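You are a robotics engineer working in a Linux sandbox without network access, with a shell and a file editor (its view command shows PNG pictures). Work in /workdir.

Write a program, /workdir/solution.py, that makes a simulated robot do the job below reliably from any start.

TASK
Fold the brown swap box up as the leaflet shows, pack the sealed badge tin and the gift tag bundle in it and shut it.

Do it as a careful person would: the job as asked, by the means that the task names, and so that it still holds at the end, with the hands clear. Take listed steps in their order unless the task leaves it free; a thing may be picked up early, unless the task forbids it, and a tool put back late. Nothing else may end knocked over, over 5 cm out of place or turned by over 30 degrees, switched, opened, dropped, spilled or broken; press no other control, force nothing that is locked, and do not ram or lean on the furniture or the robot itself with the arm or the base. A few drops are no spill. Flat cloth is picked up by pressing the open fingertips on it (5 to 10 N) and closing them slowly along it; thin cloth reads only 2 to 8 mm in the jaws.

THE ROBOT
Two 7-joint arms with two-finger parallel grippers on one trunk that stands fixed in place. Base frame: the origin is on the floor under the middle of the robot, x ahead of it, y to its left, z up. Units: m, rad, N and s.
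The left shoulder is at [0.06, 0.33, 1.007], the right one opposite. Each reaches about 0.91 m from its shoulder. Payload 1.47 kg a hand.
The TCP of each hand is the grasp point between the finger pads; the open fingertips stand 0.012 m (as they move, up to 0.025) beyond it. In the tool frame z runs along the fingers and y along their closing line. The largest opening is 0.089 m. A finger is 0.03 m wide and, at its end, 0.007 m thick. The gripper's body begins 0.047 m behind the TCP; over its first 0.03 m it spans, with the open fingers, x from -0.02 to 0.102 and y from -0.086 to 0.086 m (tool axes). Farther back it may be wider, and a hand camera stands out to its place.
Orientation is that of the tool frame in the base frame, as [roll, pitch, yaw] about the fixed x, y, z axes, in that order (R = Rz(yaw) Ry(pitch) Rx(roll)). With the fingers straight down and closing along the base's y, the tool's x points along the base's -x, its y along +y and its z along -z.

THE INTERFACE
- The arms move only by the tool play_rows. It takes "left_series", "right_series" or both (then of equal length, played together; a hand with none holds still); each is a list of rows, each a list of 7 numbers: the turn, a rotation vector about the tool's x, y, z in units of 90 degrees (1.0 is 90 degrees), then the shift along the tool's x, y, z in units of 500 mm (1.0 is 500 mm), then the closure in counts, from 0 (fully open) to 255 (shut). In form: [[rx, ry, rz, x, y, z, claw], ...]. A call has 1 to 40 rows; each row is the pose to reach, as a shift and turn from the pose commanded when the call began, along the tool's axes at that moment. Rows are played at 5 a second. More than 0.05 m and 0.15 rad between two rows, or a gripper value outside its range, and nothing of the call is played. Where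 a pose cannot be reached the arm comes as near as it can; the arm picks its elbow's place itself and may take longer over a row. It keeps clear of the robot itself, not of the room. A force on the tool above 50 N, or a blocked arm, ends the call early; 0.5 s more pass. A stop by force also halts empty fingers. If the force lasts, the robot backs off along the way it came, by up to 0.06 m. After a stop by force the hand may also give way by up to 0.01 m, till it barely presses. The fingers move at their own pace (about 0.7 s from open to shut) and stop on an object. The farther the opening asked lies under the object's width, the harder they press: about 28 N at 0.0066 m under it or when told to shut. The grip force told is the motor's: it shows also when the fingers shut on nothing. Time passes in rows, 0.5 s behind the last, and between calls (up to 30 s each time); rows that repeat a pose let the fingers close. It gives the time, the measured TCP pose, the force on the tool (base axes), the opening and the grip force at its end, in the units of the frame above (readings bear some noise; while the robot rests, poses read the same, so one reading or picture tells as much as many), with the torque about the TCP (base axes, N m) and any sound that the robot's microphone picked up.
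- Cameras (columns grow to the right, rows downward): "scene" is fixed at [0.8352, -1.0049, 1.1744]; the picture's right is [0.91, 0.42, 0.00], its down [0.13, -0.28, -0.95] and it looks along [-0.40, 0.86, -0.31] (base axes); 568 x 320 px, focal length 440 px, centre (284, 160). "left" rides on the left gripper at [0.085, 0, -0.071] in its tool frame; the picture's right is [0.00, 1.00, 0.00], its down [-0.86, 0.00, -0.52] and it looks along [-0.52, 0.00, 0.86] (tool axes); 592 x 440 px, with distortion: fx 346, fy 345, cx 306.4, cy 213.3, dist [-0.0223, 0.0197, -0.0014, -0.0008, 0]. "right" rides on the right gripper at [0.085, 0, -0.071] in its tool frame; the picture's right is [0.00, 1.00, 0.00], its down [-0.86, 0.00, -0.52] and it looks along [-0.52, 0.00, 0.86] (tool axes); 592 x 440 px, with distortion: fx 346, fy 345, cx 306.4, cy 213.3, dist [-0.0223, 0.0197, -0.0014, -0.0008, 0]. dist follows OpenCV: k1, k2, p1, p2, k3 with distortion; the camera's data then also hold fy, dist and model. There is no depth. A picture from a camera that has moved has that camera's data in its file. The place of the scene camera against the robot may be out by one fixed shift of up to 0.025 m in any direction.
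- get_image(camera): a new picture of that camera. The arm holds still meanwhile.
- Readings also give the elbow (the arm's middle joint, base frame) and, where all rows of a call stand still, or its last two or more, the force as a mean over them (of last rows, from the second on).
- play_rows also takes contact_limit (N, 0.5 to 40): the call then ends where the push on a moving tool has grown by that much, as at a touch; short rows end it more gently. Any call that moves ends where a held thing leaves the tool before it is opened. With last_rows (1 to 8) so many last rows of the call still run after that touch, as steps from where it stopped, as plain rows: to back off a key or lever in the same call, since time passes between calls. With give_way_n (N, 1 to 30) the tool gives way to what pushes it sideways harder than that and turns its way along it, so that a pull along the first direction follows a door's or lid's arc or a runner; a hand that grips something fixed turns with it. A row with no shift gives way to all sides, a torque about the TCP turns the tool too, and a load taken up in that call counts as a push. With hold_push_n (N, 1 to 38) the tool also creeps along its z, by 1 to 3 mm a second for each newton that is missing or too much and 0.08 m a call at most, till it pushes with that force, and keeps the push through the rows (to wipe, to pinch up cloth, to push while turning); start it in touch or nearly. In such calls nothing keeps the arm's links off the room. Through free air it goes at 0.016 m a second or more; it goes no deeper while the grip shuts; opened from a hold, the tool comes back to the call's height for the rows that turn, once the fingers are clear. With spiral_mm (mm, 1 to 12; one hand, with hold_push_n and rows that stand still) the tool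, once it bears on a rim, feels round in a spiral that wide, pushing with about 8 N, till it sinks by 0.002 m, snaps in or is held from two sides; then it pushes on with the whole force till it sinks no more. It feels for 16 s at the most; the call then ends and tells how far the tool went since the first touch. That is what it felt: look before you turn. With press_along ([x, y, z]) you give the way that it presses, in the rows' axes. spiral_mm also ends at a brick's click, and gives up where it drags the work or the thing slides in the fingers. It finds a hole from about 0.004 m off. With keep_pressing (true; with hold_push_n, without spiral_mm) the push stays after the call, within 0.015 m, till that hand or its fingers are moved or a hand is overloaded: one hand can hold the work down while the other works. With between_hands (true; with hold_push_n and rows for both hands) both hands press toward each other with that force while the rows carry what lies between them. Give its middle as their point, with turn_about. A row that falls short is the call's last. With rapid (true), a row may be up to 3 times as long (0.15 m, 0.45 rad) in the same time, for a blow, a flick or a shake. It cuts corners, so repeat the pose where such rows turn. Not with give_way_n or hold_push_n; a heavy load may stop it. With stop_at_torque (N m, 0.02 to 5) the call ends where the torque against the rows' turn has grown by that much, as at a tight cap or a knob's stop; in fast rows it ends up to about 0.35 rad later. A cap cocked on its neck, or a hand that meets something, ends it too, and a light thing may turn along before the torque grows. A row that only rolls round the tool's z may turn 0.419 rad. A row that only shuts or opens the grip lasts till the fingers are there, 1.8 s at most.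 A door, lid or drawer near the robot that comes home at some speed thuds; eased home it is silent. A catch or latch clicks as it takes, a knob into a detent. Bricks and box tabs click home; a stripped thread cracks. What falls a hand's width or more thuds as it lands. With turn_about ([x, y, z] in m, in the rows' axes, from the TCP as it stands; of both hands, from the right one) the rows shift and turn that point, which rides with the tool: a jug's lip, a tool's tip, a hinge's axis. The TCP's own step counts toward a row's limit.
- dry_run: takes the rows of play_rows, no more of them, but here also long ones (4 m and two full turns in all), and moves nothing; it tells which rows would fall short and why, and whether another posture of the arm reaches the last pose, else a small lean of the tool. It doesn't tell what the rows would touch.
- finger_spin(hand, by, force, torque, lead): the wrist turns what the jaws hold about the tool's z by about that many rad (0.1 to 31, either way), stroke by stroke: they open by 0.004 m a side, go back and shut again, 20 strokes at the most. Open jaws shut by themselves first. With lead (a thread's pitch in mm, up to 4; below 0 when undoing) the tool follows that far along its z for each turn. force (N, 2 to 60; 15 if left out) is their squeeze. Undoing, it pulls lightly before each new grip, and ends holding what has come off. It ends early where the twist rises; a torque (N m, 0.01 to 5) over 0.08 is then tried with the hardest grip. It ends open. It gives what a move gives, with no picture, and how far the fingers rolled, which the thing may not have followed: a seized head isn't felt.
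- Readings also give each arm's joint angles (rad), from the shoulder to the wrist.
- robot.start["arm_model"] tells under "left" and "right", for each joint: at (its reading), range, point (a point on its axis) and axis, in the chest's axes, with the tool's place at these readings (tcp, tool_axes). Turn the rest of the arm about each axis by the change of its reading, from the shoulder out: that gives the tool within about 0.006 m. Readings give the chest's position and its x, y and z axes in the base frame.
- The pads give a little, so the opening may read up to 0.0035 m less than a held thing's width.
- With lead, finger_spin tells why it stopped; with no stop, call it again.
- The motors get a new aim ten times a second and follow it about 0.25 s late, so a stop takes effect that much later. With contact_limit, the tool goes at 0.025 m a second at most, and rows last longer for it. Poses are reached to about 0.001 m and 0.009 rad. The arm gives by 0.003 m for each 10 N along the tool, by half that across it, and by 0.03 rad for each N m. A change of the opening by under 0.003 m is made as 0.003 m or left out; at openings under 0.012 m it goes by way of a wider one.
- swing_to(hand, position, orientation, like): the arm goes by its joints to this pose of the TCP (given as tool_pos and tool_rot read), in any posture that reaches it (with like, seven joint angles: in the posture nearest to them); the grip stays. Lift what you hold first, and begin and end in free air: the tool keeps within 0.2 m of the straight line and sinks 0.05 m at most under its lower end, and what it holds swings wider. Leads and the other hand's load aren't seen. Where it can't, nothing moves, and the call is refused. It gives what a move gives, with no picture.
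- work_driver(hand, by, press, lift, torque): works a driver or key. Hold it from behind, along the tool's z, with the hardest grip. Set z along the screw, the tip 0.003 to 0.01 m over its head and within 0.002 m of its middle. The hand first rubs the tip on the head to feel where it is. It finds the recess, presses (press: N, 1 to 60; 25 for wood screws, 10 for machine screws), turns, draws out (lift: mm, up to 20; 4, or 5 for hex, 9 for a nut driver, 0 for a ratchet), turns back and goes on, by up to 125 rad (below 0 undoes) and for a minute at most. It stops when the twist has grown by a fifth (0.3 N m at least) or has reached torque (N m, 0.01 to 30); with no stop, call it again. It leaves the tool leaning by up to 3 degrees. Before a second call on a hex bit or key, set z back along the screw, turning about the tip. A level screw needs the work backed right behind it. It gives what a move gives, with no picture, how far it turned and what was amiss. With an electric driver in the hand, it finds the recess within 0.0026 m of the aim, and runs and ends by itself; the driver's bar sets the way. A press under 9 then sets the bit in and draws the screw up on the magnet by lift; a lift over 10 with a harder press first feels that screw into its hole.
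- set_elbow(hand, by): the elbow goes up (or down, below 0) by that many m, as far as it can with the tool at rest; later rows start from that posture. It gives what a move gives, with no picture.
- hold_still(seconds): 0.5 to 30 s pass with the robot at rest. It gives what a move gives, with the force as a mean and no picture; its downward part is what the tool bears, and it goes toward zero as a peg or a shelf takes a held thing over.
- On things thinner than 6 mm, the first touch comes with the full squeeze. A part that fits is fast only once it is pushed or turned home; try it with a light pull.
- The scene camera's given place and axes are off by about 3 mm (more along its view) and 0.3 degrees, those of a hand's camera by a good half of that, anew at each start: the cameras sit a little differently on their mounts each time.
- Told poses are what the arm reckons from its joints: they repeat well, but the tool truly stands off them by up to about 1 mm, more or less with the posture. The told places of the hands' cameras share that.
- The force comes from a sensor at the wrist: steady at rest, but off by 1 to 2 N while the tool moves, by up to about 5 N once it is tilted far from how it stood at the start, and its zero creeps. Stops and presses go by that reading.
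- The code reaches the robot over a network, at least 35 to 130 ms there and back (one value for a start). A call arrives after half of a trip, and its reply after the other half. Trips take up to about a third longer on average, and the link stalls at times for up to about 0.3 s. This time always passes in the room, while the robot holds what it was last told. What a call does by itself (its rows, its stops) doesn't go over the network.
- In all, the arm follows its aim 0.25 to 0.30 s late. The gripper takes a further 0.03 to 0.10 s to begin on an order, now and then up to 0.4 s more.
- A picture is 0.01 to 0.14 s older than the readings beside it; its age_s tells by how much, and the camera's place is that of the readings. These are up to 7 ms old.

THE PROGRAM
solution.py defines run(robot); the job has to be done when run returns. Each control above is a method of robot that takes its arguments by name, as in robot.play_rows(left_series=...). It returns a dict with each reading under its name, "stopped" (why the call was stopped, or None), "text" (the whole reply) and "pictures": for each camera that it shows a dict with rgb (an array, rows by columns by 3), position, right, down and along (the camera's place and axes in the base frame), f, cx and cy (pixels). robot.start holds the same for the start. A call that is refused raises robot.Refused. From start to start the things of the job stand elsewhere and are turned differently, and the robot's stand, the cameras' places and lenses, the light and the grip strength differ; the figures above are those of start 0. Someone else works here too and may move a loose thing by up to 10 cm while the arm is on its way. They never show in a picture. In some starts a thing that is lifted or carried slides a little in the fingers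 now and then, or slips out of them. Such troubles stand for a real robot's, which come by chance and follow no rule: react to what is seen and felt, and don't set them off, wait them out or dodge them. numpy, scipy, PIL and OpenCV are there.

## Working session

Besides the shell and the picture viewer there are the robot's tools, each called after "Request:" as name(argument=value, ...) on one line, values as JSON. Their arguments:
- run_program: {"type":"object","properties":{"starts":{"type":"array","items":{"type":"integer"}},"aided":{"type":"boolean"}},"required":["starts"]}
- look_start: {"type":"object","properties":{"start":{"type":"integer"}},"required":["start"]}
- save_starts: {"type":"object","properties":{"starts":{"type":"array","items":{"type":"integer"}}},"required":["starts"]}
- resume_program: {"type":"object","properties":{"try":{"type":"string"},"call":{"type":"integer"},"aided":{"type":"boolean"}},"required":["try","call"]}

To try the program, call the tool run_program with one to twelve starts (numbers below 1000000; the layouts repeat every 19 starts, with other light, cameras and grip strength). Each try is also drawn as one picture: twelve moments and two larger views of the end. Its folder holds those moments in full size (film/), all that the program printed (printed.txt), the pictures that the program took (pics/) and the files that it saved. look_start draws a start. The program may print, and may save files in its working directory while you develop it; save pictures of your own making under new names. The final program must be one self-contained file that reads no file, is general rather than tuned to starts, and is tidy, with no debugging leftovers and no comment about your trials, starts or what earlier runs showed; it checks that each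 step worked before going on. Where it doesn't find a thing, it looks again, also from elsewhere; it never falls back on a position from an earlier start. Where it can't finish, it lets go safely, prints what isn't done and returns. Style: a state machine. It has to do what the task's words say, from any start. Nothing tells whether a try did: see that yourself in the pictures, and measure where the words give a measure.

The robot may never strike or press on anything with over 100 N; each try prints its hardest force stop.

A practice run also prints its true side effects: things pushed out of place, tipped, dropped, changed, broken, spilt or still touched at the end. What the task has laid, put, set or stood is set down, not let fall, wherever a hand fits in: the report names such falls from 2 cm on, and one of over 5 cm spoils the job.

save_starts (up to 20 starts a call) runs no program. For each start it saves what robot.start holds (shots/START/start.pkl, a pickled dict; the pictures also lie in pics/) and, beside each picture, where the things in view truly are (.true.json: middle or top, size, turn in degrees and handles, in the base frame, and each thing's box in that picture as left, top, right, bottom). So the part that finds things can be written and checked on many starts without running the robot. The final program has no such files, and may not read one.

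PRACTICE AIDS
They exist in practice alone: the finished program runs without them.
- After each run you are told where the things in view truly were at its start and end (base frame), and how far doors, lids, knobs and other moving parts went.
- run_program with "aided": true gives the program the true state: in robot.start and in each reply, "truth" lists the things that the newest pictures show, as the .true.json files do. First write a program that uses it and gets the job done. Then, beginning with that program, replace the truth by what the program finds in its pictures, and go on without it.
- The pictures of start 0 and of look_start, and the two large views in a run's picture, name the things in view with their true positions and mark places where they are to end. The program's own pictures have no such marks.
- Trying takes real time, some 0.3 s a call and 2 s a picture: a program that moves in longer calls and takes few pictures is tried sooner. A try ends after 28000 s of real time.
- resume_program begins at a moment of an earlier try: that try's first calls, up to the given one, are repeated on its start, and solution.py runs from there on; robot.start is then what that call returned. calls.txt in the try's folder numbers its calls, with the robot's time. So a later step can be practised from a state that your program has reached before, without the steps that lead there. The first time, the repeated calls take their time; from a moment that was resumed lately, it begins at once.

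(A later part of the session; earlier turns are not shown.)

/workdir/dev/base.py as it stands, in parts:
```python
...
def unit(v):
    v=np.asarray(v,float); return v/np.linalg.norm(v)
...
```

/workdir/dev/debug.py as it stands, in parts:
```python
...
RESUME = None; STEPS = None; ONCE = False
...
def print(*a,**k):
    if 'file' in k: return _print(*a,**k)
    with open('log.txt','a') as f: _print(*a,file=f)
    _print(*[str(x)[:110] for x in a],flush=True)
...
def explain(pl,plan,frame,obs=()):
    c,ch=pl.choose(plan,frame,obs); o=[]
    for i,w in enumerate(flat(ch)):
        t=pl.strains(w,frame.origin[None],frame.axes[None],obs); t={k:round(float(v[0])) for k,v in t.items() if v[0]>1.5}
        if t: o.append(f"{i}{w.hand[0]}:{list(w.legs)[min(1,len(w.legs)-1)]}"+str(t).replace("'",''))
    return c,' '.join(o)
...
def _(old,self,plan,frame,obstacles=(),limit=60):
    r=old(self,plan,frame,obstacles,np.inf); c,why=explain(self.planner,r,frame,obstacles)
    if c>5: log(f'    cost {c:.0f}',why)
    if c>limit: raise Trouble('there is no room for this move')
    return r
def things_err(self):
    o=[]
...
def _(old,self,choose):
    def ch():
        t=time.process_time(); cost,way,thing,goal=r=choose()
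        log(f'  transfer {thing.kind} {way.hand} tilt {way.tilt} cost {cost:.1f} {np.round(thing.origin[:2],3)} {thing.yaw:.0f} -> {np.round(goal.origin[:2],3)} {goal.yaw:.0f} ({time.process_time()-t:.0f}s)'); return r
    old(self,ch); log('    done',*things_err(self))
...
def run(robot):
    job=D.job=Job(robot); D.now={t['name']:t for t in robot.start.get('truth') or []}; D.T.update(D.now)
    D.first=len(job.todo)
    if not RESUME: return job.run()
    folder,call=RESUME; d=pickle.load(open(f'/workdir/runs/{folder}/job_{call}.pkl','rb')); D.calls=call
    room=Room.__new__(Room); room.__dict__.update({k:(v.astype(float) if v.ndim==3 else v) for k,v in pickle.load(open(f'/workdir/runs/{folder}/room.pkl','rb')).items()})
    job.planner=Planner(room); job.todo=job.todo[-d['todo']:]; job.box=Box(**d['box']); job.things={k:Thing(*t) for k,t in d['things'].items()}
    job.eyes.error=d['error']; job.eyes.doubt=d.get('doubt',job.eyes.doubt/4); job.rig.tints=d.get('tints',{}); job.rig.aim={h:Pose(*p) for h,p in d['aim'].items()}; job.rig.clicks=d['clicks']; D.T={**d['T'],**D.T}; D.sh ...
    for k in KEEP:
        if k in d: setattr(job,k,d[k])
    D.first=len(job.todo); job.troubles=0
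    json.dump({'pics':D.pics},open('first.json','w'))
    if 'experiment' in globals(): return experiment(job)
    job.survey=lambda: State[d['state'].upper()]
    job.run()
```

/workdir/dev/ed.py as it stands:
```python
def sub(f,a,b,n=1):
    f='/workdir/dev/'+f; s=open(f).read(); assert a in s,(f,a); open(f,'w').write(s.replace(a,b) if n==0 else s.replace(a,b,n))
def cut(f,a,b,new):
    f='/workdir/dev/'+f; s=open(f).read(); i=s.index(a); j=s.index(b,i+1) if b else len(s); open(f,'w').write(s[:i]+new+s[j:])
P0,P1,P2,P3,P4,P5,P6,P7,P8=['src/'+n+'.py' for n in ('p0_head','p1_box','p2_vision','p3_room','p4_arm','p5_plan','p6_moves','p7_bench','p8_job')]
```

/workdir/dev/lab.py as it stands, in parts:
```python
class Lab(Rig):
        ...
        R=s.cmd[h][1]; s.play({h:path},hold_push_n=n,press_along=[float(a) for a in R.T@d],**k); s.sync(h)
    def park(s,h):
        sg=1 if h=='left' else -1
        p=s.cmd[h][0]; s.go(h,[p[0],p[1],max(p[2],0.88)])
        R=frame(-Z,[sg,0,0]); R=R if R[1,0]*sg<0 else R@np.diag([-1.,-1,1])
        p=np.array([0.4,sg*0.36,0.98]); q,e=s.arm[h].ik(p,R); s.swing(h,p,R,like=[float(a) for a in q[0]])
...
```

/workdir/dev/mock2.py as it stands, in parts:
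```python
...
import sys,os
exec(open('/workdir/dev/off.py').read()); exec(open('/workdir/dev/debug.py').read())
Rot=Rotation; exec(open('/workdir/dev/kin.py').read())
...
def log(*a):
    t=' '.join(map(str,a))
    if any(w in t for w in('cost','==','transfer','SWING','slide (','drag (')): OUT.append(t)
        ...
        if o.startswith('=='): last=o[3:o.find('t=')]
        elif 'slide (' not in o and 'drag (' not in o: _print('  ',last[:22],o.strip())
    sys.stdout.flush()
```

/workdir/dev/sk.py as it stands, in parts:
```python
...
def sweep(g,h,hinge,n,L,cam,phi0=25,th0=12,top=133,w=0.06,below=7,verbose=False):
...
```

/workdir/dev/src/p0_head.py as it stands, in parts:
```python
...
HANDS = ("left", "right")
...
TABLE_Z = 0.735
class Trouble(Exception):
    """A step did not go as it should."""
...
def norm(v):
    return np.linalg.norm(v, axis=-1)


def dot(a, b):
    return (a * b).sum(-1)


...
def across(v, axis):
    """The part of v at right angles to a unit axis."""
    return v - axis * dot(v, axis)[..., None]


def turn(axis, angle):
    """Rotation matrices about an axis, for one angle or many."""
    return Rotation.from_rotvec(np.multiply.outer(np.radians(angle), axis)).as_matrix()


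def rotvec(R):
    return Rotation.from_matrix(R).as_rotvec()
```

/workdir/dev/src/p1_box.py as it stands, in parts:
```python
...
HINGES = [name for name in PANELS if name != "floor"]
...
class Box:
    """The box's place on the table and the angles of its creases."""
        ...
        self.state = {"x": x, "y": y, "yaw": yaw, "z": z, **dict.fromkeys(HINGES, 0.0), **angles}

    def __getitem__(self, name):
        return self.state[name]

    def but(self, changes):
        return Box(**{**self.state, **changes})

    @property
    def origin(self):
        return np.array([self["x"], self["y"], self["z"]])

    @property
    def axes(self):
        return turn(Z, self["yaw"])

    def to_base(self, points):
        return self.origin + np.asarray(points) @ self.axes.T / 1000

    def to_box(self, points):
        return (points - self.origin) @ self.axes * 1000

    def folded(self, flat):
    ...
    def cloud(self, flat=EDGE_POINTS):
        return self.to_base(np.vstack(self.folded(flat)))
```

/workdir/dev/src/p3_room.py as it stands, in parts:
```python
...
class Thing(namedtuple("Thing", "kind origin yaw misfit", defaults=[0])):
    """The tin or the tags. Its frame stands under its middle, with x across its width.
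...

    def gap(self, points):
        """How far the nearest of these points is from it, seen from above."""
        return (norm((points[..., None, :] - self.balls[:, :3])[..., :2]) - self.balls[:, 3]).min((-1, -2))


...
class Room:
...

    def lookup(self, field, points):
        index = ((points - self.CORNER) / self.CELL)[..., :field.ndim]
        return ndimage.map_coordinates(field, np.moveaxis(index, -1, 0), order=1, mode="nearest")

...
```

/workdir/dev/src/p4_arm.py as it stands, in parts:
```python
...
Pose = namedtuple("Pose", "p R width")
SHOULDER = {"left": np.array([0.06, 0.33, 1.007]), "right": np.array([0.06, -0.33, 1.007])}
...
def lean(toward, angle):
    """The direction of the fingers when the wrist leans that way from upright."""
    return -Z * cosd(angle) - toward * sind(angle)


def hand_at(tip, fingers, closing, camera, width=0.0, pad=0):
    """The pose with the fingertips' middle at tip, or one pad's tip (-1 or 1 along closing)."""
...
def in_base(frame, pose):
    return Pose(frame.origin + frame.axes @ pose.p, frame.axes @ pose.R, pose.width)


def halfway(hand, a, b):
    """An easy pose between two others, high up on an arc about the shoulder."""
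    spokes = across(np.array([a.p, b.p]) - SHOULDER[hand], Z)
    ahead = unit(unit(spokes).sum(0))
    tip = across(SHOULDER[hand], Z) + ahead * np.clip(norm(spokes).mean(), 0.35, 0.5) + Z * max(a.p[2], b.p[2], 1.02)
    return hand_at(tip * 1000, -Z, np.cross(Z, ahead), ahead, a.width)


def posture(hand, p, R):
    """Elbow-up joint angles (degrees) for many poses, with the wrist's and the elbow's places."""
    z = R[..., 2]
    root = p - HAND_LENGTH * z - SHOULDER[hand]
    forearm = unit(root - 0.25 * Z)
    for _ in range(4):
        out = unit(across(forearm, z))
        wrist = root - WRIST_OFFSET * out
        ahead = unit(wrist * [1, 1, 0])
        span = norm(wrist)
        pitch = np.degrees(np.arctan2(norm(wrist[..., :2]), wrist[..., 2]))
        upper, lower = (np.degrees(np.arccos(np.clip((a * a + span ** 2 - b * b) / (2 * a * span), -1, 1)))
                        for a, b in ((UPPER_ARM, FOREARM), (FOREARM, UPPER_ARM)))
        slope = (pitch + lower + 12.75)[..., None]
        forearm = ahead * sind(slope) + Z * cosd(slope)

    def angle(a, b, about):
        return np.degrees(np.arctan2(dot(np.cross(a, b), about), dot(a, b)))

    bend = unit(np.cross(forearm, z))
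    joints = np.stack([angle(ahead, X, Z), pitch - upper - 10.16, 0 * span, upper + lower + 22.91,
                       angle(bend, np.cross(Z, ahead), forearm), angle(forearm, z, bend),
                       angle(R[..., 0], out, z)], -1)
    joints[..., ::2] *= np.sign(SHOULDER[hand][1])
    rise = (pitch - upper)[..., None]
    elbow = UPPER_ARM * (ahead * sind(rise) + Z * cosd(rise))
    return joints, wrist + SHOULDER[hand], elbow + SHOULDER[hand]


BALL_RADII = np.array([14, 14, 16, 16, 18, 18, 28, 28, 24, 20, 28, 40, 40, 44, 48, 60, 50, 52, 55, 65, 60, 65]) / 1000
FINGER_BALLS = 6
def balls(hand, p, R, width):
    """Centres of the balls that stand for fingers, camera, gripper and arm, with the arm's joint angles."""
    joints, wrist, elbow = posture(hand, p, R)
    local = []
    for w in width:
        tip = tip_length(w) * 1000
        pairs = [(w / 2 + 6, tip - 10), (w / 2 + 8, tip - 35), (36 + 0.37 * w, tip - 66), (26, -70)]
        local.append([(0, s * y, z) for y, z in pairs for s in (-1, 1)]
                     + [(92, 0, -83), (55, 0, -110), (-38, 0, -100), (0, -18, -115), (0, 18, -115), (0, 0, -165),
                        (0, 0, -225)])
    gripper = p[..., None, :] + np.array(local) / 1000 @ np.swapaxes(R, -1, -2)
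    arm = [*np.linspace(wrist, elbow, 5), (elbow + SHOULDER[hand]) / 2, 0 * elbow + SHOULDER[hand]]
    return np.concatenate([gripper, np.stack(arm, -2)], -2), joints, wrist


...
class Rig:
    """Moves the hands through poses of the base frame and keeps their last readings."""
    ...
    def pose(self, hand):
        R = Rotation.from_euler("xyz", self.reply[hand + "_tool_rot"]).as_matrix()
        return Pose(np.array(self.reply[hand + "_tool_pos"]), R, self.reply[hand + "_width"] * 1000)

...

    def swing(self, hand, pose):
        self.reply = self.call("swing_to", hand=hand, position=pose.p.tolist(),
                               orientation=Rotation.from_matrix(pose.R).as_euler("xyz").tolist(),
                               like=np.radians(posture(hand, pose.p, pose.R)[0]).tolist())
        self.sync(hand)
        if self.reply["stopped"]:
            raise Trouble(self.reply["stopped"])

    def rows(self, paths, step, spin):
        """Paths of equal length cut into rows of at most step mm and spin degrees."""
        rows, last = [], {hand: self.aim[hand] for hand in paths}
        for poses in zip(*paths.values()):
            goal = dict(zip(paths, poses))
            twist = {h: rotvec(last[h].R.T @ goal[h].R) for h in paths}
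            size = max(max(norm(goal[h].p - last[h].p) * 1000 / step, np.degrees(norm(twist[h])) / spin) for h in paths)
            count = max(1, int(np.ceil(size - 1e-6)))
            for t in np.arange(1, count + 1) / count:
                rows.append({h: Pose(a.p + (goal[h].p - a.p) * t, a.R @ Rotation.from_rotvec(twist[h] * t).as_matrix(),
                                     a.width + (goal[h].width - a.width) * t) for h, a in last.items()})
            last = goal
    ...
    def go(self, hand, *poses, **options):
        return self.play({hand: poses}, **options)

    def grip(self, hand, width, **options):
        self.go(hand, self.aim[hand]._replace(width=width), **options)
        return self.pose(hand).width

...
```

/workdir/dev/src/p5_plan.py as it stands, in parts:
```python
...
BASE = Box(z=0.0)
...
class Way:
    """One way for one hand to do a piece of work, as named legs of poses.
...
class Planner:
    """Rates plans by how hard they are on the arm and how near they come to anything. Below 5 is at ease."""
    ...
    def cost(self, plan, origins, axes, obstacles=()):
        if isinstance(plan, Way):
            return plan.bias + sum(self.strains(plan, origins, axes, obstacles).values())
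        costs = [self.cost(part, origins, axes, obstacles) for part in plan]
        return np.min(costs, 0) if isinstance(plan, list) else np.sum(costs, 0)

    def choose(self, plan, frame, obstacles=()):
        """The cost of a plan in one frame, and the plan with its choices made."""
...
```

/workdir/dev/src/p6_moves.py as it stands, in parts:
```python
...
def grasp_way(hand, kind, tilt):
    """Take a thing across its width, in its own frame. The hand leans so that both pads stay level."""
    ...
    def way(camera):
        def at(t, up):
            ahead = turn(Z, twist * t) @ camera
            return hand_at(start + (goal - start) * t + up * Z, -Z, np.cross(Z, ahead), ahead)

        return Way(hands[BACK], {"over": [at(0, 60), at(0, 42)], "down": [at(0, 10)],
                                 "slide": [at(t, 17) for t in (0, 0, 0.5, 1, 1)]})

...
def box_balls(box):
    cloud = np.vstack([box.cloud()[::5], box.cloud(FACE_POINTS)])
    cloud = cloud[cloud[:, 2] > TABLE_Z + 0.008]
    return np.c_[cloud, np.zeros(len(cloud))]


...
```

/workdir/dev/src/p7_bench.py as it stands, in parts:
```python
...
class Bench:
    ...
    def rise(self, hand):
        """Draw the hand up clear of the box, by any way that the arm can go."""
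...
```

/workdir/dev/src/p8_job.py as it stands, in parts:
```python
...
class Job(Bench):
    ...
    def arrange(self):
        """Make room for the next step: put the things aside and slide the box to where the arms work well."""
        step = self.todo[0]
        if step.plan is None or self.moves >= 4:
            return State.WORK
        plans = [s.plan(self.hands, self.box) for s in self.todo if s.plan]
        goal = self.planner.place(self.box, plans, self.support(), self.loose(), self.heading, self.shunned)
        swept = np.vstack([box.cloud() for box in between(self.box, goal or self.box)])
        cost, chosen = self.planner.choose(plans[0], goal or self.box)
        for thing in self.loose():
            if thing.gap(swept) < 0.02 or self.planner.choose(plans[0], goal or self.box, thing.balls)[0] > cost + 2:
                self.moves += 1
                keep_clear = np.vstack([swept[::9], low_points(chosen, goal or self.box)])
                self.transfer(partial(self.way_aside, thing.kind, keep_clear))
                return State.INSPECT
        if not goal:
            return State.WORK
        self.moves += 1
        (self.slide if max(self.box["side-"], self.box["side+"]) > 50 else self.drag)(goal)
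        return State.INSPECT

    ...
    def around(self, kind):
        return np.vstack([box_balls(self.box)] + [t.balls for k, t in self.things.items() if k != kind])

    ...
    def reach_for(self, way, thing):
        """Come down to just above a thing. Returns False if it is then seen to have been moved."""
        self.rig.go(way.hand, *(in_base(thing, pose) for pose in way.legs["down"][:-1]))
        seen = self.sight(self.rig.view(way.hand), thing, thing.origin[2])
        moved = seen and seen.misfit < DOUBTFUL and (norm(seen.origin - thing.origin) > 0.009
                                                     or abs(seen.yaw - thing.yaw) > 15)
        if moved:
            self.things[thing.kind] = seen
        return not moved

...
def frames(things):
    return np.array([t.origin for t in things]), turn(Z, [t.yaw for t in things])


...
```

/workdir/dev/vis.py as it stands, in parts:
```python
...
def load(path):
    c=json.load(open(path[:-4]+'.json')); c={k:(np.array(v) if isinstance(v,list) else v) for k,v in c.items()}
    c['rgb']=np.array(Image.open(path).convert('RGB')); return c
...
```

```bash
pkill -f mock2.py; cd /workdir/dev; python3 - <<'E'
exec(open('ed.py').read())
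sub(P4,"24, 20, 28, 40, 40,","24, 20, 27, 40, 40,")
sub(P4,"(-38, 0, -100)","(-32, 0, -100)")
cut(P4,"def halfway(hand, a, b):","def posture(",'''def aloft(hand, ahead, reach, height, camera, width):
    """An easy, upright pose high up, this far ahead of the shoulder."""
    tip = across(SHOULDER[hand], Z) + ahead * reach + Z * height
    return hand_at(tip * 1000, -Z, np.cross(Z, camera), camera, width)


def halfway(hand, a, b):
    """A pose between two others, on an arc about the shoulder."""
    spokes = across(np.array([a.p, b.p]) - SHOULDER[hand], Z)
    ahead = unit(unit(spokes).sum(0))
    return aloft(hand, ahead, np.clip(norm(spokes).mean(), 0.35, 0.5), max(a.p[2], b.p[2], 1.02), ahead, a.width)


def drawn_in(hand, pose):
    """Poses near the shoulder from which the arm reaches straight out to this one."""
    ahead = unit(across(pose.p - SHOULDER[hand], Z))
    return [aloft(hand, ahead, 0.33, 1.04, camera, pose.width) for camera in (pose.R[:, 0], ahead)]


''')
sub(P4,'''    def swing(self, hand, pose):
        self.reply =''','''    def sweep(self, hand, a, b):
        """The poses that a hand passes as the arm's joints turn evenly from one pose to another."""
        model = self.robot.start["arm_model"][hand]
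        turns = np.linspace(*(posture(hand, pose.p, pose.R)[0] for pose in (a, b)), 20) - np.degrees(model["at"])
        p, R = np.array(model["tcp"]), np.transpose(model["tool_axes"])
        for point, axis, angles in zip(model["point"][::-1], model["axis"][::-1], turns.T[::-1]):
            spin = turn(unit(axis), angles)
            p, R = point + dot(spin, (p - point)[..., None, :]), spin @ R
        return [Pose(*place, a.width) for place in zip(p + self.robot.start["chest position"], R)]

    def swing(self, hand, pose):
        self.reply =''')
cut(P7,"    def swing(self, hand, pose):","    def park(",'''    def swing(self, hand, pose):
        """Go to a pose by the arm's joints, drawing the hand in first if it would sweep over anything tall."""
        self.rise(hand)
        rig, start = self.rig, self.rig.aim[hand]
        routes = [Way(hand, {"swing": rig.sweep(hand, start, pose)}, stop=None)]
        routes += [Way(hand, {"swing": rig.sweep(hand, start, stop) + rig.sweep(hand, stop, pose)}, 2, stop=stop)
                   for stop in drawn_in(hand, start) + drawn_in(hand, pose)]
        if stop := self.choose(routes, BASE, limit=np.inf).stop:
            with contextlib.suppress(OutOfReach):
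                rig.swing(hand, stop)
        try:
            rig.swing(hand, pose)
        except OutOfReach:
            rig.swing(hand, halfway(hand, rig.aim[hand], pose))
            rig.swing(hand, pose)
        if abs(rig.aim[hand].width - pose.width) > 3:
            rig.grip(hand, pose.width)

''')
sub(P8,'''        """Come down to just above a thing. Returns False if it is then seen to have been moved."""
        self.rig.go(way.hand, *(in_base(thing, pose) for pose in way.legs["down"][:-1]))
''','''        """Come down to just above a thing. Returns False if it is then seen to have been moved."""
        if self.rig.go(way.hand, *(in_base(thing, pose) for pose in way.legs["down"][:-1]), step=5, contact_limit=5):
            self.planner.room.swell(0.012)
            raise Trouble(f"the hand touched something on its way down to the {thing.kind}")
''')
sub(P3,'''    def lookup(self, field, points):''','''    def swell(self, by):
        """Take all that stands on the table to be larger than it looked."""
        self.distance -= by

    def lookup(self, field, points):''')
s=open('debug.py').read()
s=s.replace("""    r=old(self,plan,frame,obstacles,np.inf); c,why=explain(self.planner,r,frame,obstacles)
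""","""    r=old(self,plan,frame,obstacles,np.inf); c,why=explain(self.planner,r,frame,obstacles)
    if isinstance(r,Way) and hasattr(r,'stop'):
        if r.stop: log(f"    via {r.hand} {r.stop.p.round(2)} direct cost {self.planner.choose(plan[0],frame)[0]:.0f} -> {c:.0f}",why)
        return r
""")
s=s.replace("""    folder,call=RESUME;""","""    if 'arm_model' not in robot.start: robot.start.update({k:v for k,v in pickle.load(open('/workdir/shots/0/start.pkl','rb')).items() if k in('arm_model','chest position')})
    folder,call=RESUME;""")
open('debug.py','w').write(s)
E
python3 - <<'E'
import pickle,numpy as np
for k in (0,4,9,13):
    s=pickle.load(open(f'/workdir/shots/{k}/start.pkl','rb')); print(s['chest position'],s['chest axes'],type(s['arm_model']['left']['point']))
exec(open('/workdir/dev/off.py').read())
class R: start=s
r=Rig(R)
for h in HANDS:
    a=r.aim[h]; b=hand_at((600,np.sign(SHOULDER[h][1])*100,880),lean(-X,30),Y,X,50)
    w=r.sweep(h,a,b); print(np.round((w[0].p-a.p)*1000),np.round((w[-1].p-b.p)*1000),np.degrees(norm(rotvec(w[-1].R.T@b.R))))
E
```

```text
[-0.0001, -0.0, 1.0069] [[1.0, 0.0004, 0.0], [-0.0004, 1.0, 0.0], [0.0, 0.0, 1.0]] <class 'list'>
[-0.0001, 0.0001, 1.007] [[1.0, 0.0, 0.0], [0.0, 1.0, 0.0], [0.0, 0.0, 1.0]] <class 'list'>
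[0.0001, 0.0002, 1.0071] [[1.0, 0.0, 0.0], [0.0, 1.0, 0.0], [0.0, 0.0, 1.0]] <class 'list'>
[0.0001, 0.0001, 1.0069] [[1.0, 0.0, 0.0], [0.0, 1.0, 0.0], [0.0, 0.0, 1.0]] <class 'list'>
[0. 0. 0.] [2. 2. 1.] 2.1489552594323964
[0. 0. 0.] [ 2. -2.  1.] 2.1394403662468493
```

```bash
cd /workdir/dev; A="084_start38 084_start39 085_start40 085_start41 090_start23 085_start43 090_start25 085_start45 085_start46 085_start37"; B="090_start28 090_start35 090_start36 085_start48 090_start49 090_start50 090_start51 090_start52 090_start53"
export OMP_NUM_THREADS=1 OPENBLAS_NUM_THREADS=1
python3 mock2.py $A > /tmp/newA.txt 2>&1 & python3 mock2.py $B > /tmp/newB.txt 2>&1 & wait; echo finished
```

```text
Still running in the background as job /tmp/bash_jobs.1000/5376822d0186 (pid 2163).
```

```bash
cat /tmp/newA.txt /tmp/newB.txt | grep -v "^The box" | grep -v "tilt 0 cost 0\." | awk '/via/{n++; if(n<=2) print; next} /^####/{if(n>2) print "     vias:",n; n=0} {print}' | cut -c1-140
```

```text
######### 084_start38 0 cpu 44 moves 1
    transfer tags right tilt 15 cost 7.1 [0.59  0.212] 311 -> [ 0.635 -0.375] 300 (0s)
   pack the tin   transfer tin right tilt 12 cost 0.9 [ 0.769 -0.234] 309 -> [ 0.57  -0.056] 284 (1s)
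######### 084_start39 1 cpu 92 moves 3
    transfer tags left tilt 45 cost 14.5 [0.572 0.302] 239 -> [ 0.635 -0.3  ] 210 (1s)
    via left [0.38 0.24 1.06] direct cost 41 -> 2
   roll the inner wall in via left [0.35 0.17 1.05] direct cost 41 -> 2
   pack the tin   transfer tin right tilt 12 cost 0.8 [ 0.755 -0.054] 290 -> [ 0.583 -0.052] 291 (1s)
     vias: 3
######### 085_start40 2 cpu 84 moves 3
   fold the left side up  transfer tags right tilt 0 cost 6.8 [0.475 0.161] 336 -> [ 0.66  -0.275] 330 (0s)
   pack the tin   transfer tin right tilt 45 cost 12.9 [ 0.877 -0.063] 270 -> [ 0.485 -0.1  ] 270 (2s)
######### 085_start41 3 cpu 104 moves 4
    transfer tags left tilt 45 cost 19.0 [0.499 0.277] 242 -> [ 0.635 -0.25 ] 210 (0s)
    transfer tin right tilt -15 cost 14.7 [ 0.729 -0.003] 149 -> [ 0.71  -0.325] 150 (0s)
   roll the inner wall in via left [0.36 0.2  1.05] direct cost 4 -> 2
######### 090_start23 4 cpu 110 moves 4
    transfer tags right tilt 0 cost 8.1 [ 0.523 -0.056] 197 -> [ 0.66  -0.425] 120 (0s)
    transfer tin right tilt 0 cost 10.2 [ 0.473 -0.53 ] 358 -> [ 0.285 -0.55 ] 0 (0s)
    via right [ 0.36 -0.47  1.05] direct cost 41 -> 2
######### 085_start43 5 cpu 92 moves 3
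    transfer tags left tilt 30 cost 14.6 [0.64  0.344] 210 -> [ 0.66 -0.2 ] 210 (0s)
   pack the tin   transfer tin right tilt 45 cost 5.9 [ 0.836 -0.065] 261 -> [ 0.61 -0.15] 240 (2s)
######### 090_start25 6 cpu 64 moves 2
    via left [0.31 0.11 1.06] direct cost 3 -> 2
   fold the left side up  via left [0.3  0.1  1.06] direct cost 41 -> 2
   pack the tin   transfer tin right tilt 30 cost 6.4 [ 0.817 -0.133] 270 -> [0.41  0.025] 270 (2s)
     vias: 9
######### 085_start45 7 cpu 86 moves 3
   fold the front ears in transfer tags left tilt 0 cost 6.8 [0.621 0.285] 153 -> [0.36 0.1 ] 300 (0s)
   fold the front ears in via left [0.39 0.3  1.05] direct cost 7 -> 2
   roll the inner wall in via left [0.28 0.57 1.05] direct cost 3 -> 2
   pack the tags   transfer tags left tilt -12 cost 4.7 [0.36 0.1 ] 480 -> [ 0.544 -0.045] 201 (0s)
   pack the tags   cost 5
   pack the tin   transfer tin right tilt 58 cost 7.7 [ 0.828 -0.062] 245 -> [ 0.635 -0.25 ] 240 (2s)
######### 085_start46 8 cpu 64 moves 2
    transfer tags left tilt 0 cost 5.6 [0.624 0.255] 309 -> [ 0.51 -0.2 ] 300 (0s)
   pack the tin   transfer tin right tilt -12 cost 6.1 [ 0.787 -0.115] 450 -> [0.598 0.098] 111 (0s)
   pack the tin   cost 5 0r:carry{reach: 2}
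######### 085_start37 18 cpu 82 moves 3
    transfer tags right tilt 0 cost 6.0 [0.432 0.191] 241 -> [ 0.635 -0.325] 240 (0s)
   roll the inner wall in via left [0.35 0.17 1.05] direct cost 8 -> 2
   pack the tin   transfer tin right tilt 12 cost 0.8 [ 0.718 -0.08 ] 297 -> [0.551 0.056] 298 (1s)
######### 090_start28 9 cpu 148 moves 5
    transfer tags right tilt 0 cost 6.2 [ 0.469 -0.156] 290 -> [ 0.31 -0.55] 300 (0s)
    transfer tin right tilt -15 cost 9.2 [ 0.677 -0.51 ] 365 -> [ 0.635 -0.175] 30 (0s)
    via right [ 0.38 -0.42  1.05] direct cost 41 -> 2
   press the tabs home   transfer tin left tilt 15 cost 6.1 [ 0.635 -0.175] 225 -> [ 0.285 -0.325] 210 (1s)
   press the tabs home   via left [0.31 0.11 1.05] direct cost 22 -> 2
######### 090_start35 16 cpu 179 moves 9
   fold the front ears in cost 7 2l:sweep{room: 4}
   fold the back ears in  transfer tags right tilt 0 cost 2.7 [ 0.62  -0.182] 269 -> [ 0.635 -0.375] 270 (0s)
   press the tabs home   transfer tags right tilt 0 cost 5.1 [ 0.635 -0.375] 270 -> [ 0.36 -0.6 ] 270 (0s)
   pack the tin   transfer tin right tilt -12 cost 1.2 [ 0.684 -0.62 ] 364 -> [ 0.6   -0.209] 436 (1s)
   pack the tin   via right [ 0.36 -0.47  1.05] direct cost 23 -> 2
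######### 090_start36 17 cpu 89 moves 3
   roll the inner wall in via left [0.36 0.2  1.05] direct cost 5 -> 2
   press the tabs home   transfer tags left tilt 0 cost 3.4 [0.425 0.151] 13 -> [0.36  0.175] 0 (0s)
   pack the tin   transfer tin left tilt 45 cost 34.3 [0.86  0.014] 225 -> [0.36  0.175] 180 (2s)
   pack the tin   via left [0.37 0.21 1.05] direct cost 41 -> 2
   pack the tin   cost 10 0l:carry{reach: 5}
######### 085_start48 10 cpu 86 moves 3
    transfer tags right tilt 0 cost 6.4 [0.45 0.21] 282 -> [ 0.635 -0.325] 270 (0s)
   roll the inner wall in via left [0.35 0.17 1.05] direct cost 12 -> 2
   pack the tin   transfer tin left tilt 30 cost 5.3 [0.816 0.032] 259 -> [ 0.61 -0.15] 270 (2s)
######### 090_start49 11 cpu 90 moves 3
    transfer tags left tilt 0 cost 6.9 [0.578 0.24 ] 343 -> [0.385 0.125] 330 (0s)
   pack the tin   transfer tin right tilt 12 cost 1.0 [ 0.752 -0.042] 290 -> [ 0.615 -0.026] 284 (1s)
######### 090_start50 12 cpu 85 moves 3
    transfer tags right tilt 30 cost 8.1 [0.494 0.319] 353 -> [ 0.635 -0.25 ] 0 (0s)
   pack the tin   transfer tin left tilt -12 cost 0.8 [0.752 0.081] 97 -> [0.585 0.079] 104 (0s)
######### 090_start51 13 cpu 79 moves 3
    transfer tags left tilt 0 cost 8.4 [0.508 0.197] 151 -> [0.685 0.35 ] 150 (0s)
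   fold the left side up  transfer tin right tilt 45 cost 23.8 [0.691 0.252] 300 -> [ 0.71  -0.325] 330 (1s)
   fold the left side up  cost 8 0r:carry{reach: 2, wrist: 4}
######### 090_start52 14 cpu 70 moves 2
    transfer tags right tilt 0 cost 10.7 [0.51 0.16] 333 -> [ 0.685 -0.45 ] 330 (0s)
   pack the tin   transfer tin right tilt 30 cost 5.4 [ 0.81  -0.086] 271 -> [0.61 0.15] 270 (2s)
######### 090_start53 15 cpu 53 moves 2
   fold the left side up  via left [0.3  0.11 1.06] direct cost 7 -> 3
   pack the tin   transfer tin right tilt -12 cost 2.1 [ 0.757 -0.132] 422 -> [ 0.615 -0.191] 284 (0s)
```

```bash
cd /workdir/dev; python3 - <<'E'
s=open('debug.py').read()
s=s.replace("""({time.process_time()-t:.0f}s)'); return r""","""({time.process_time()-t:.0f}s)',explain(self.planner,way,thing,self.around(thing.kind))[1],'|',explain(self.planner,way,goal)[1]); return r""")
open('debug.py','w').write(s)
s=open('mock2.py').read()
s=s.replace("elif 'slide (' not in o and 'drag (' not in o: _print","elif os.environ.get('ALL') or 'slide (' not in o and 'drag (' not in o: _print")
open('mock2.py','w').write(s)
E
export OMP_NUM_THREADS=1 OPENBLAS_NUM_THREADS=1 ALL=1
(python3 mock2.py 090_start36 090_start51 085_start40 > /tmp/a.txt 2>&1 & python3 mock2.py old 090_start36 085_start41 085_start40 > /tmp/b.txt 2>&1 & wait); cat /tmp/a.txt; echo OLD; cat /tmp/b.txt; grep "transfer\|slide\|drag" ../runs/090_start36/log.txt
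```

```text
The box is folded, packed and shut.
######### 090_start36 17 cpu 90 moves 3
    drag (0.582,0.001,328) -> (0.585,-0.005,-7)
   fold the left side up  slide (0.585,-0.005,-7) -> (0.570,0.010,-28)
   roll the inner wall in via left [0.36 0.2  1.05] direct cost 5 -> 2
   press the tabs home   transfer tags left tilt 0 cost 3.4 [0.425 0.151] 13 -> [0.36  0.175] 0 (0s)  |
   press the tabs home   slide (0.570,0.010,-28) -> (0.600,-0.110,14)
   pack the tags   transfer tags left tilt 0 cost 0.1 [0.36  0.175] 0 -> [ 0.573 -0.117] 14 (0s)  |
   pack the tin   transfer tin left tilt 45 cost 34.3 [0.86  0.014] 225 -> [0.36  0.175] 180 (3s) 0l:down{reach: 17, obstacles: 6} |
   pack the tin   via left [0.37 0.21 1.05] direct cost 41 -> 2
   pack the tin   cost 10 0l:carry{reach: 5}
   pack the tin   transfer tin right tilt 0 cost 0.0 [0.36  0.175] 285 -> [ 0.63  -0.101] 284 (1s)  |
The box is folded, packed and shut.
######### 090_start51 13 cpu 86 moves 3
    transfer tags left tilt 0 cost 8.4 [0.508 0.197] 151 -> [0.685 0.35 ] 150 (0s)  |
    drag (0.640,0.015,175) -> (0.570,0.040,208)
   fold the left side up  transfer tin right tilt 45 cost 23.8 [0.691 0.252] 300 -> [ 0.71  -0.325] 330 (1s) 0r:down{reach: 3} |
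   fold the left side up  cost 8 0r:carry{reach: 2, wrist: 4}
   fold the left side up  slide (0.570,0.040,208) -> (0.645,0.100,194)
   fold the front ears in slide (0.645,0.100,194) -> (0.600,-0.005,180)
   pack the tags   transfer tags left tilt 0 cost 0.2 [0.685 0.35 ] 150 -> [ 0.572 -0.005] 180 (0s)  |
   pack the tin   transfer tin right tilt 0 cost 0.0 [ 0.71  -0.325] 630 -> [ 0.631 -0.007] 270 (1s)  |
The box is folded, packed and shut.
######### 085_start40 2 cpu 93 moves 3
    drag (0.600,0.012,330) -> (0.630,0.010,-7)
   fold the left side up  transfer tags right tilt 0 cost 6.8 [0.475 0.161] 336 -> [ 0.66  -0.275] 330 (0s)  |
   fold the left side up  slide (0.630,0.010,-7) -> (0.555,0.130,-7)
   press the tabs home   slide (0.555,0.130,-7) -> (0.570,0.130,21)
   pack the tags   transfer tags right tilt 0 cost 0.3 [ 0.66  -0.275] 330 -> [0.544 0.12 ] 21 (0s)  |
   pack the tin   transfer tin right tilt 45 cost 12.9 [ 0.877 -0.063] 270 -> [ 0.485 -0.1  ] 270 (2s) 0r:down{reach: 5} |
   pack the tin   transfer tin left tilt 0 cost 0.0 [ 0.485 -0.1  ] 285 -> [0.598 0.143] 291 (1s)  |
OLD
The box is folded, packed and shut.
######### 090_start36 17 cpu 65 moves 2
    transfer tags right tilt 0 cost 5.8 [0.425 0.151] 193 -> [ 0.66  -0.275] 180 (0s)  |
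    drag (0.582,0.001,328) -> (0.540,0.055,7)
   fold the left wing   slide (0.540,0.055,7) -> (0.525,0.055,14)
   pack the tags   transfer tags right tilt 0 cost 0.1 [ 0.66  -0.275] 180 -> [0.498 0.048] 194 (0s)  |
   pack the tin   transfer tin left tilt 58 cost 12.0 [0.86  0.014] 225 -> [ 0.61 -0.15] 210 (3s) 0l:down{reach: 4} |
   pack the tin   cost 5 0l:carry{reach: 3}
   pack the tin   transfer tin right tilt 0 cost 0.0 [ 0.61 -0.15] 285 -> [0.555 0.064] 284 (1s)  |
The box is folded, packed and shut.
######### 085_start41 3 cpu 114 moves 4
    transfer tags left tilt 45 cost 19.0 [0.499 0.277] 242 -> [ 0.635 -0.25 ] 210 (0s) 0l:down{room: 7} |
    transfer tin right tilt -15 cost 14.7 [ 0.729 -0.003] 149 -> [ 0.71  -0.325] 150 (0s)  |
    drag (0.555,0.085,333) -> (0.600,0.040,-7)
   fold the left side up  slide (0.600,0.040,-7) -> (0.555,0.025,-21)
   roll the inner wall in via left [0.36 0.2  1.05] direct cost 4 -> 2
   press the tabs home   slide (0.555,0.025,-21) -> (0.570,-0.020,0)
   fold the left wing   slide (0.570,-0.020,0) -> (0.570,-0.020,21)
   pack the tags   transfer tags right tilt 0 cost 0.1 [ 0.635 -0.25 ] 210 -> [ 0.544 -0.03 ] 201 (0s)  |
   pack the tin   transfer tin right tilt 0 cost 0.0 [ 0.71  -0.325] 285 -> [ 0.598 -0.007] 291 (0s)  |
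The box is folded, packed and shut.
######### 085_start40 2 cpu 62 moves 1
   fold the left side up  transfer tags right tilt 0 cost 5.6 [0.475 0.161] 336 -> [ 0.66  -0.275] 330 (0s)  |
   fold the left side up  slide (0.600,0.012,330) -> (0.555,0.055,7)
   pack the tags   transfer tags right tilt 0 cost 0.2 [ 0.66  -0.275] 330 -> [0.527 0.052] 7 (0s)  |
   pack the tin   transfer tin right tilt 45 cost 11.2 [ 0.877 -0.063] 270 -> [ 0.61 -0.15] 240 (3s) 0r:down{reach: 5} |
   pack the tin   transfer tin right tilt 0 cost 0.0 [ 0.61 -0.15] 270 -> [0.586 0.061] 277 (1s)  |
[14]   transfer tags right tilt 0 cost 5.8 [0.425 0.151] 193 -> [ 0.66  -0.275] 180 (0s)
[36]   drag (0.581,0.000,328) -> (0.540,0.055,7)
[100]   slide (0.557,0.051,2) -> (0.510,0.115,0)
[325]   slide (0.515,0.114,1) -> (0.555,0.130,28)
[383]   slide (0.553,0.127,27) -> (0.480,0.085,7)
[440]   slide (0.483,0.087,5) -> (0.465,0.085,7)
[525]   transfer tags right tilt 0 cost 0.7 [ 0.662 -0.279] 180 -> [0.439 0.083] 187 (0s)
[532]   transfer tags right tilt 0 cost 0.7 [ 0.668 -0.198] 182 -> [0.439 0.083] 187 (0s)
[554]   transfer tin left tilt 58 cost 12.2 [0.859 0.015] 228 -> [ 0.61  -0.125] 210 (1s)
[575]   transfer tin right tilt 0 cost 0.0 [ 0.61  -0.129] 278 -> [0.498 0.093] 277 (0s)
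```

```bash
cd /workdir/dev; python3 - <<'E'
exec(open('ed.py').read())
sub(P3,'''    def gap(self, points):
        """How far the nearest''','''    @property
    def is_far(self):
        """Whether a hand has to lie low to reach it, and so might not get past the folded box."""
        return min(norm((self.origin - shoulder)[:2]) for shoulder in SHOULDER.values()) > 0.765

    def gap(self, points):
        """How far the nearest''')
sub(P8,'''            if thing.gap(swept) < 0.02 or self.planner.choose(plans[0], goal or self.box, thing.balls)[0] > cost + 2:
''','''            hinders = self.planner.choose(plans[0], goal or self.box, thing.balls)[0] > cost + 2
            if hinders or thing.gap(swept) < 0.02 or thing.is_far:
''')
sub(P8,"if step.plan is None or self.moves >= 4:","if step.plan is None or self.moves >= 5:")
E
export OMP_NUM_THREADS=1 OPENBLAS_NUM_THREADS=1 ALL=1
(python3 mock2.py 090_start36 085_start40 085_start43 090_start25 > /tmp/a.txt 2>&1 & python3 mock2.py 085_start45 085_start48 090_start52 > /tmp/b.txt 2>&1 & wait); cat /tmp/a.txt /tmp/b.txt | grep -v "via\|^The"
```

```text
######### 090_start36 17 cpu 113 moves 3
    transfer tin left tilt 58 cost 16.0 [0.86  0.014] 225 -> [0.585 0.4  ] 240 (0s) 0l:down{reach: 4} |
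    drag (0.582,0.001,328) -> (0.585,-0.005,-7)
   fold the left side up  slide (0.585,-0.005,-7) -> (0.570,0.010,-28)
   press the tabs home   transfer tags left tilt 0 cost 3.4 [0.425 0.151] 13 -> [0.36  0.175] 0 (0s)  |
   press the tabs home   slide (0.570,0.010,-28) -> (0.600,-0.110,14)
   pack the tags   transfer tags left tilt 0 cost 0.1 [0.36  0.175] 0 -> [ 0.573 -0.117] 14 (0s)  |
   pack the tin   transfer tin left tilt -12 cost 1.0 [0.585 0.4  ] 495 -> [ 0.63  -0.101] 104 (1s)  |
######### 085_start40 2 cpu 113 moves 3
    transfer tin right tilt 45 cost 13.7 [ 0.877 -0.063] 270 -> [ 0.66  -0.275] 240 (0s) 0r:down{reach: 5} |
    drag (0.600,0.012,330) -> (0.630,0.010,-7)
   fold the left side up  transfer tags right tilt 0 cost 16.7 [0.475 0.161] 336 -> [ 0.61  -0.225] 330 (0s)  |
   fold the left side up  slide (0.630,0.010,-7) -> (0.555,0.130,-7)
   press the tabs home   slide (0.555,0.130,-7) -> (0.570,0.130,21)
   pack the tags   transfer tags right tilt 12 cost 13.0 [ 0.61  -0.225] 510 -> [0.544 0.12 ] 201 (0s) 0r:down{obstacles: 12} |
   pack the tin   transfer tin right tilt 12 cost 0.8 [ 0.66  -0.275] 285 -> [0.598 0.143] 291 (1s)  |
######### 085_start43 5 cpu 115 moves 3
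    transfer tags left tilt 30 cost 14.6 [0.64  0.344] 210 -> [ 0.66 -0.2 ] 210 (0s)  |
    transfer tin right tilt 45 cost 21.2 [ 0.836 -0.065] 261 -> [ 0.735 -0.275] 240 (0s)  |
    drag (0.606,0.158,338) -> (0.630,0.055,-7)
   fold the left side up  slide (0.630,0.055,-7) -> (0.555,0.100,0)
   press the tabs home   slide (0.555,0.100,0) -> (0.570,0.070,14)
   pack the tags   transfer tags right tilt 0 cost 0.1 [ 0.66 -0.2 ] 210 -> [0.543 0.063] 194 (0s)  |
   pack the tin   transfer tin right tilt 0 cost 0.0 [ 0.735 -0.275] 285 -> [0.6   0.079] 284 (1s)  |
######### 090_start25 6 cpu 90 moves 2
    transfer tin right tilt 30 cost 12.2 [ 0.817 -0.133] 270 -> [0.46  0.075] 270 (0s)  |
    drag (0.552,-0.163,212) -> (0.540,-0.170,180)
   press the tabs home   slide (0.540,-0.170,180) -> (0.600,-0.095,166)
   pack the tags   transfer tags right tilt 0 cost 0.4 [0.561 0.137] 98 -> [ 0.627 -0.102] 166 (0s)  |
   pack the tin   transfer tin left tilt 0 cost 0.0 [0.46  0.075] 615 -> [ 0.569 -0.089] 256 (1s)  |
######### 085_start45 7 cpu 162 moves 4
    transfer tin right tilt 58 cost 10.0 [ 0.828 -0.062] 245 -> [0.435 0.175] 240 (0s)  |
    drag (0.600,-0.118,328) -> (0.585,-0.080,-21)
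   fold the front ears in transfer tags left tilt 0 cost 7.3 [0.621 0.285] 153 -> [0.36 0.1 ] 300 (0s)  |
   fold the front ears in slide (0.585,-0.080,-21) -> (0.555,-0.035,-14)
   press the tabs home   transfer tin right tilt 0 cost 4.6 [0.435 0.175] 300 -> [ 0.56 -0.25] 300 (1s)  |
   press the tabs home   slide (0.555,-0.035,-14) -> (0.570,-0.005,0)
   fold the left wing   slide (0.570,-0.005,0) -> (0.570,-0.005,21)
   pack the tags   transfer tags left tilt -12 cost 4.7 [0.36 0.1 ] 480 -> [ 0.544 -0.015] 201 (0s) 0l:down{room: 3} |
   pack the tags   cost 5
   pack the tin   transfer tin right tilt 0 cost 0.0 [ 0.56 -0.25] 645 -> [0.598 0.008] 291 (1s)  |
######### 085_start48 10 cpu 109 moves 3
    transfer tags right tilt 0 cost 6.4 [0.45 0.21] 282 -> [ 0.635 -0.325] 270 (0s)  |
    transfer tin left tilt 30 cost 11.6 [0.816 0.032] 244 -> [0.36 0.1 ] 180 (0s)  |
    drag (0.553,0.017,338) -> (0.555,-0.035,-14)
   press the tabs home   slide (0.555,-0.035,-14) -> (0.540,0.040,7)
   fold the left wing   slide (0.540,0.040,7) -> (0.540,-0.065,14)
   pack the tags   transfer tags right tilt 0 cost 0.4 [ 0.635 -0.325] 270 -> [ 0.567 -0.058] 194 (0s)  |
   pack the tin   transfer tin left tilt -12 cost 0.9 [0.36 0.1 ] 480 -> [ 0.509 -0.071] 104 (1s)  |
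######### 090_start52 14 cpu 104 moves 2
    transfer tags right tilt 0 cost 10.7 [0.51 0.16] 333 -> [ 0.685 -0.45 ] 330 (0s)  |
    transfer tin right tilt 30 cost 21.2 [ 0.81  -0.086] 301 -> [ 0.735 -0.35 ] 300 (0s)  |
    drag (0.635,-0.001,178) -> (0.540,-0.065,180)
   press the tabs home   slide (0.540,-0.065,180) -> (0.555,-0.065,173)
   pack the tags   transfer tags right tilt 0 cost 0.1 [ 0.685 -0.45 ] 330 -> [ 0.527 -0.062] 353 (0s)  |
   pack the tin   transfer tin right tilt 0 cost 0.0 [ 0.735 -0.35 ] 630 -> [ 0.586 -0.071] 263 (1s)  |
```

```bash
cd /workdir/dev; cat > t45.py <<'E'
exec(open('off.py').read())
d=pickle.load(open('/workdir/runs/090_start36/job_14.pkl','rb'))
fs=sorted(glob.glob('/workdir/runs/090_start36/job_*.pkl'),key=lambda f:int(f.split('_')[-1][:-4]))
st=[pickle.load(open(f,'rb')) for f in fs]
b0=Box(**[s for s in st if s['todo']==2][0]['box'])
print({k:round(v) for k,v in b0.state.items() if k in HINGES})
pl=Planner(None); rng=np.random.default_rng(0); out=[]
G=[grasp_way(h,'tin',t) for h in HANDS for t in (0,-15,15,30,45,58)]
for n in range(260):
    t=Thing('tin',np.array([rng.uniform(0.76,0.88),rng.uniform(-0.14,0.08),TABLE_Z]),0)
    b=b0.but({'x':rng.uniform(0.5,0.66),'y':rng.uniform(-0.17,0.13),'yaw':rng.choice([0,180])+rng.uniform(-25,25)})
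    gap=t.gap(b.cloud())
    if gap<0.02: continue
    fr=frames([t._replace(yaw=a) for a in range(0,360,15)]); bb=box_balls(b)
    free=min(pl.cost(g,*fr).min() for g in G); blocked=min(pl.cost(g,*fr,bb).min() for g in G)
    dd=min(norm((t.origin-s)[:2]) for s in SHOULDER.values())
    out.append((dd,gap,free,blocked-free))
o=np.array(out); np.save('/tmp/o.npy',o)
for lo in np.arange(0.7,0.88,0.02):
    m=(o[:,0]>=lo)&(o[:,0]<lo+0.02)
    if m.any(): print(round(lo,2),m.sum(),'free',o[m,2].max().round(1),'gaps where extra>4:',np.sort(o[m&(o[:,3]>4),1]).round(2),'min ok gap',o[m&(o[:,3]<=4),1].min().round(2) if (m&(o[:,3]<=4)).any() else None)
E
time python3 t45.py
```

```text
{'front': 90, 'rim': 86, 'inner': 94, 'back': 35, 'lid': 0, 'flap': 49, 'side-': 88, 'front ear-': 90, 'back ear-': 92, 'wing-': 88, 'side+': 88, 'front ear+': 90, 'back ear+': 92, 'wing+': 94}
0.72 3 free 1.0 gaps where extra>4: [] min ok gap 0.07
0.74 22 free 1.0 gaps where extra>4: [] min ok gap 0.03
0.76 33 free 2.0 gaps where extra>4: [] min ok gap 0.03
0.78 45 free 2.0 gaps where extra>4: [0.03 0.03] min ok gap 0.04
0.8 42 free 2.6 gaps where extra>4: [0.05] min ok gap 0.04
0.82 43 free 4.5 gaps where extra>4: [] min ok gap 0.07
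0.84 47 free 7.0 gaps where extra>4: [] min ok gap 0.08
0.86 16 free 37.7 gaps where extra>4: [0.16] min ok gap 0.13
0.88 1 free 105.2 gaps where extra>4: [] min ok gap 0.19
real	4m20.612s
user	3m39.871s
sys	0m40.548s
```

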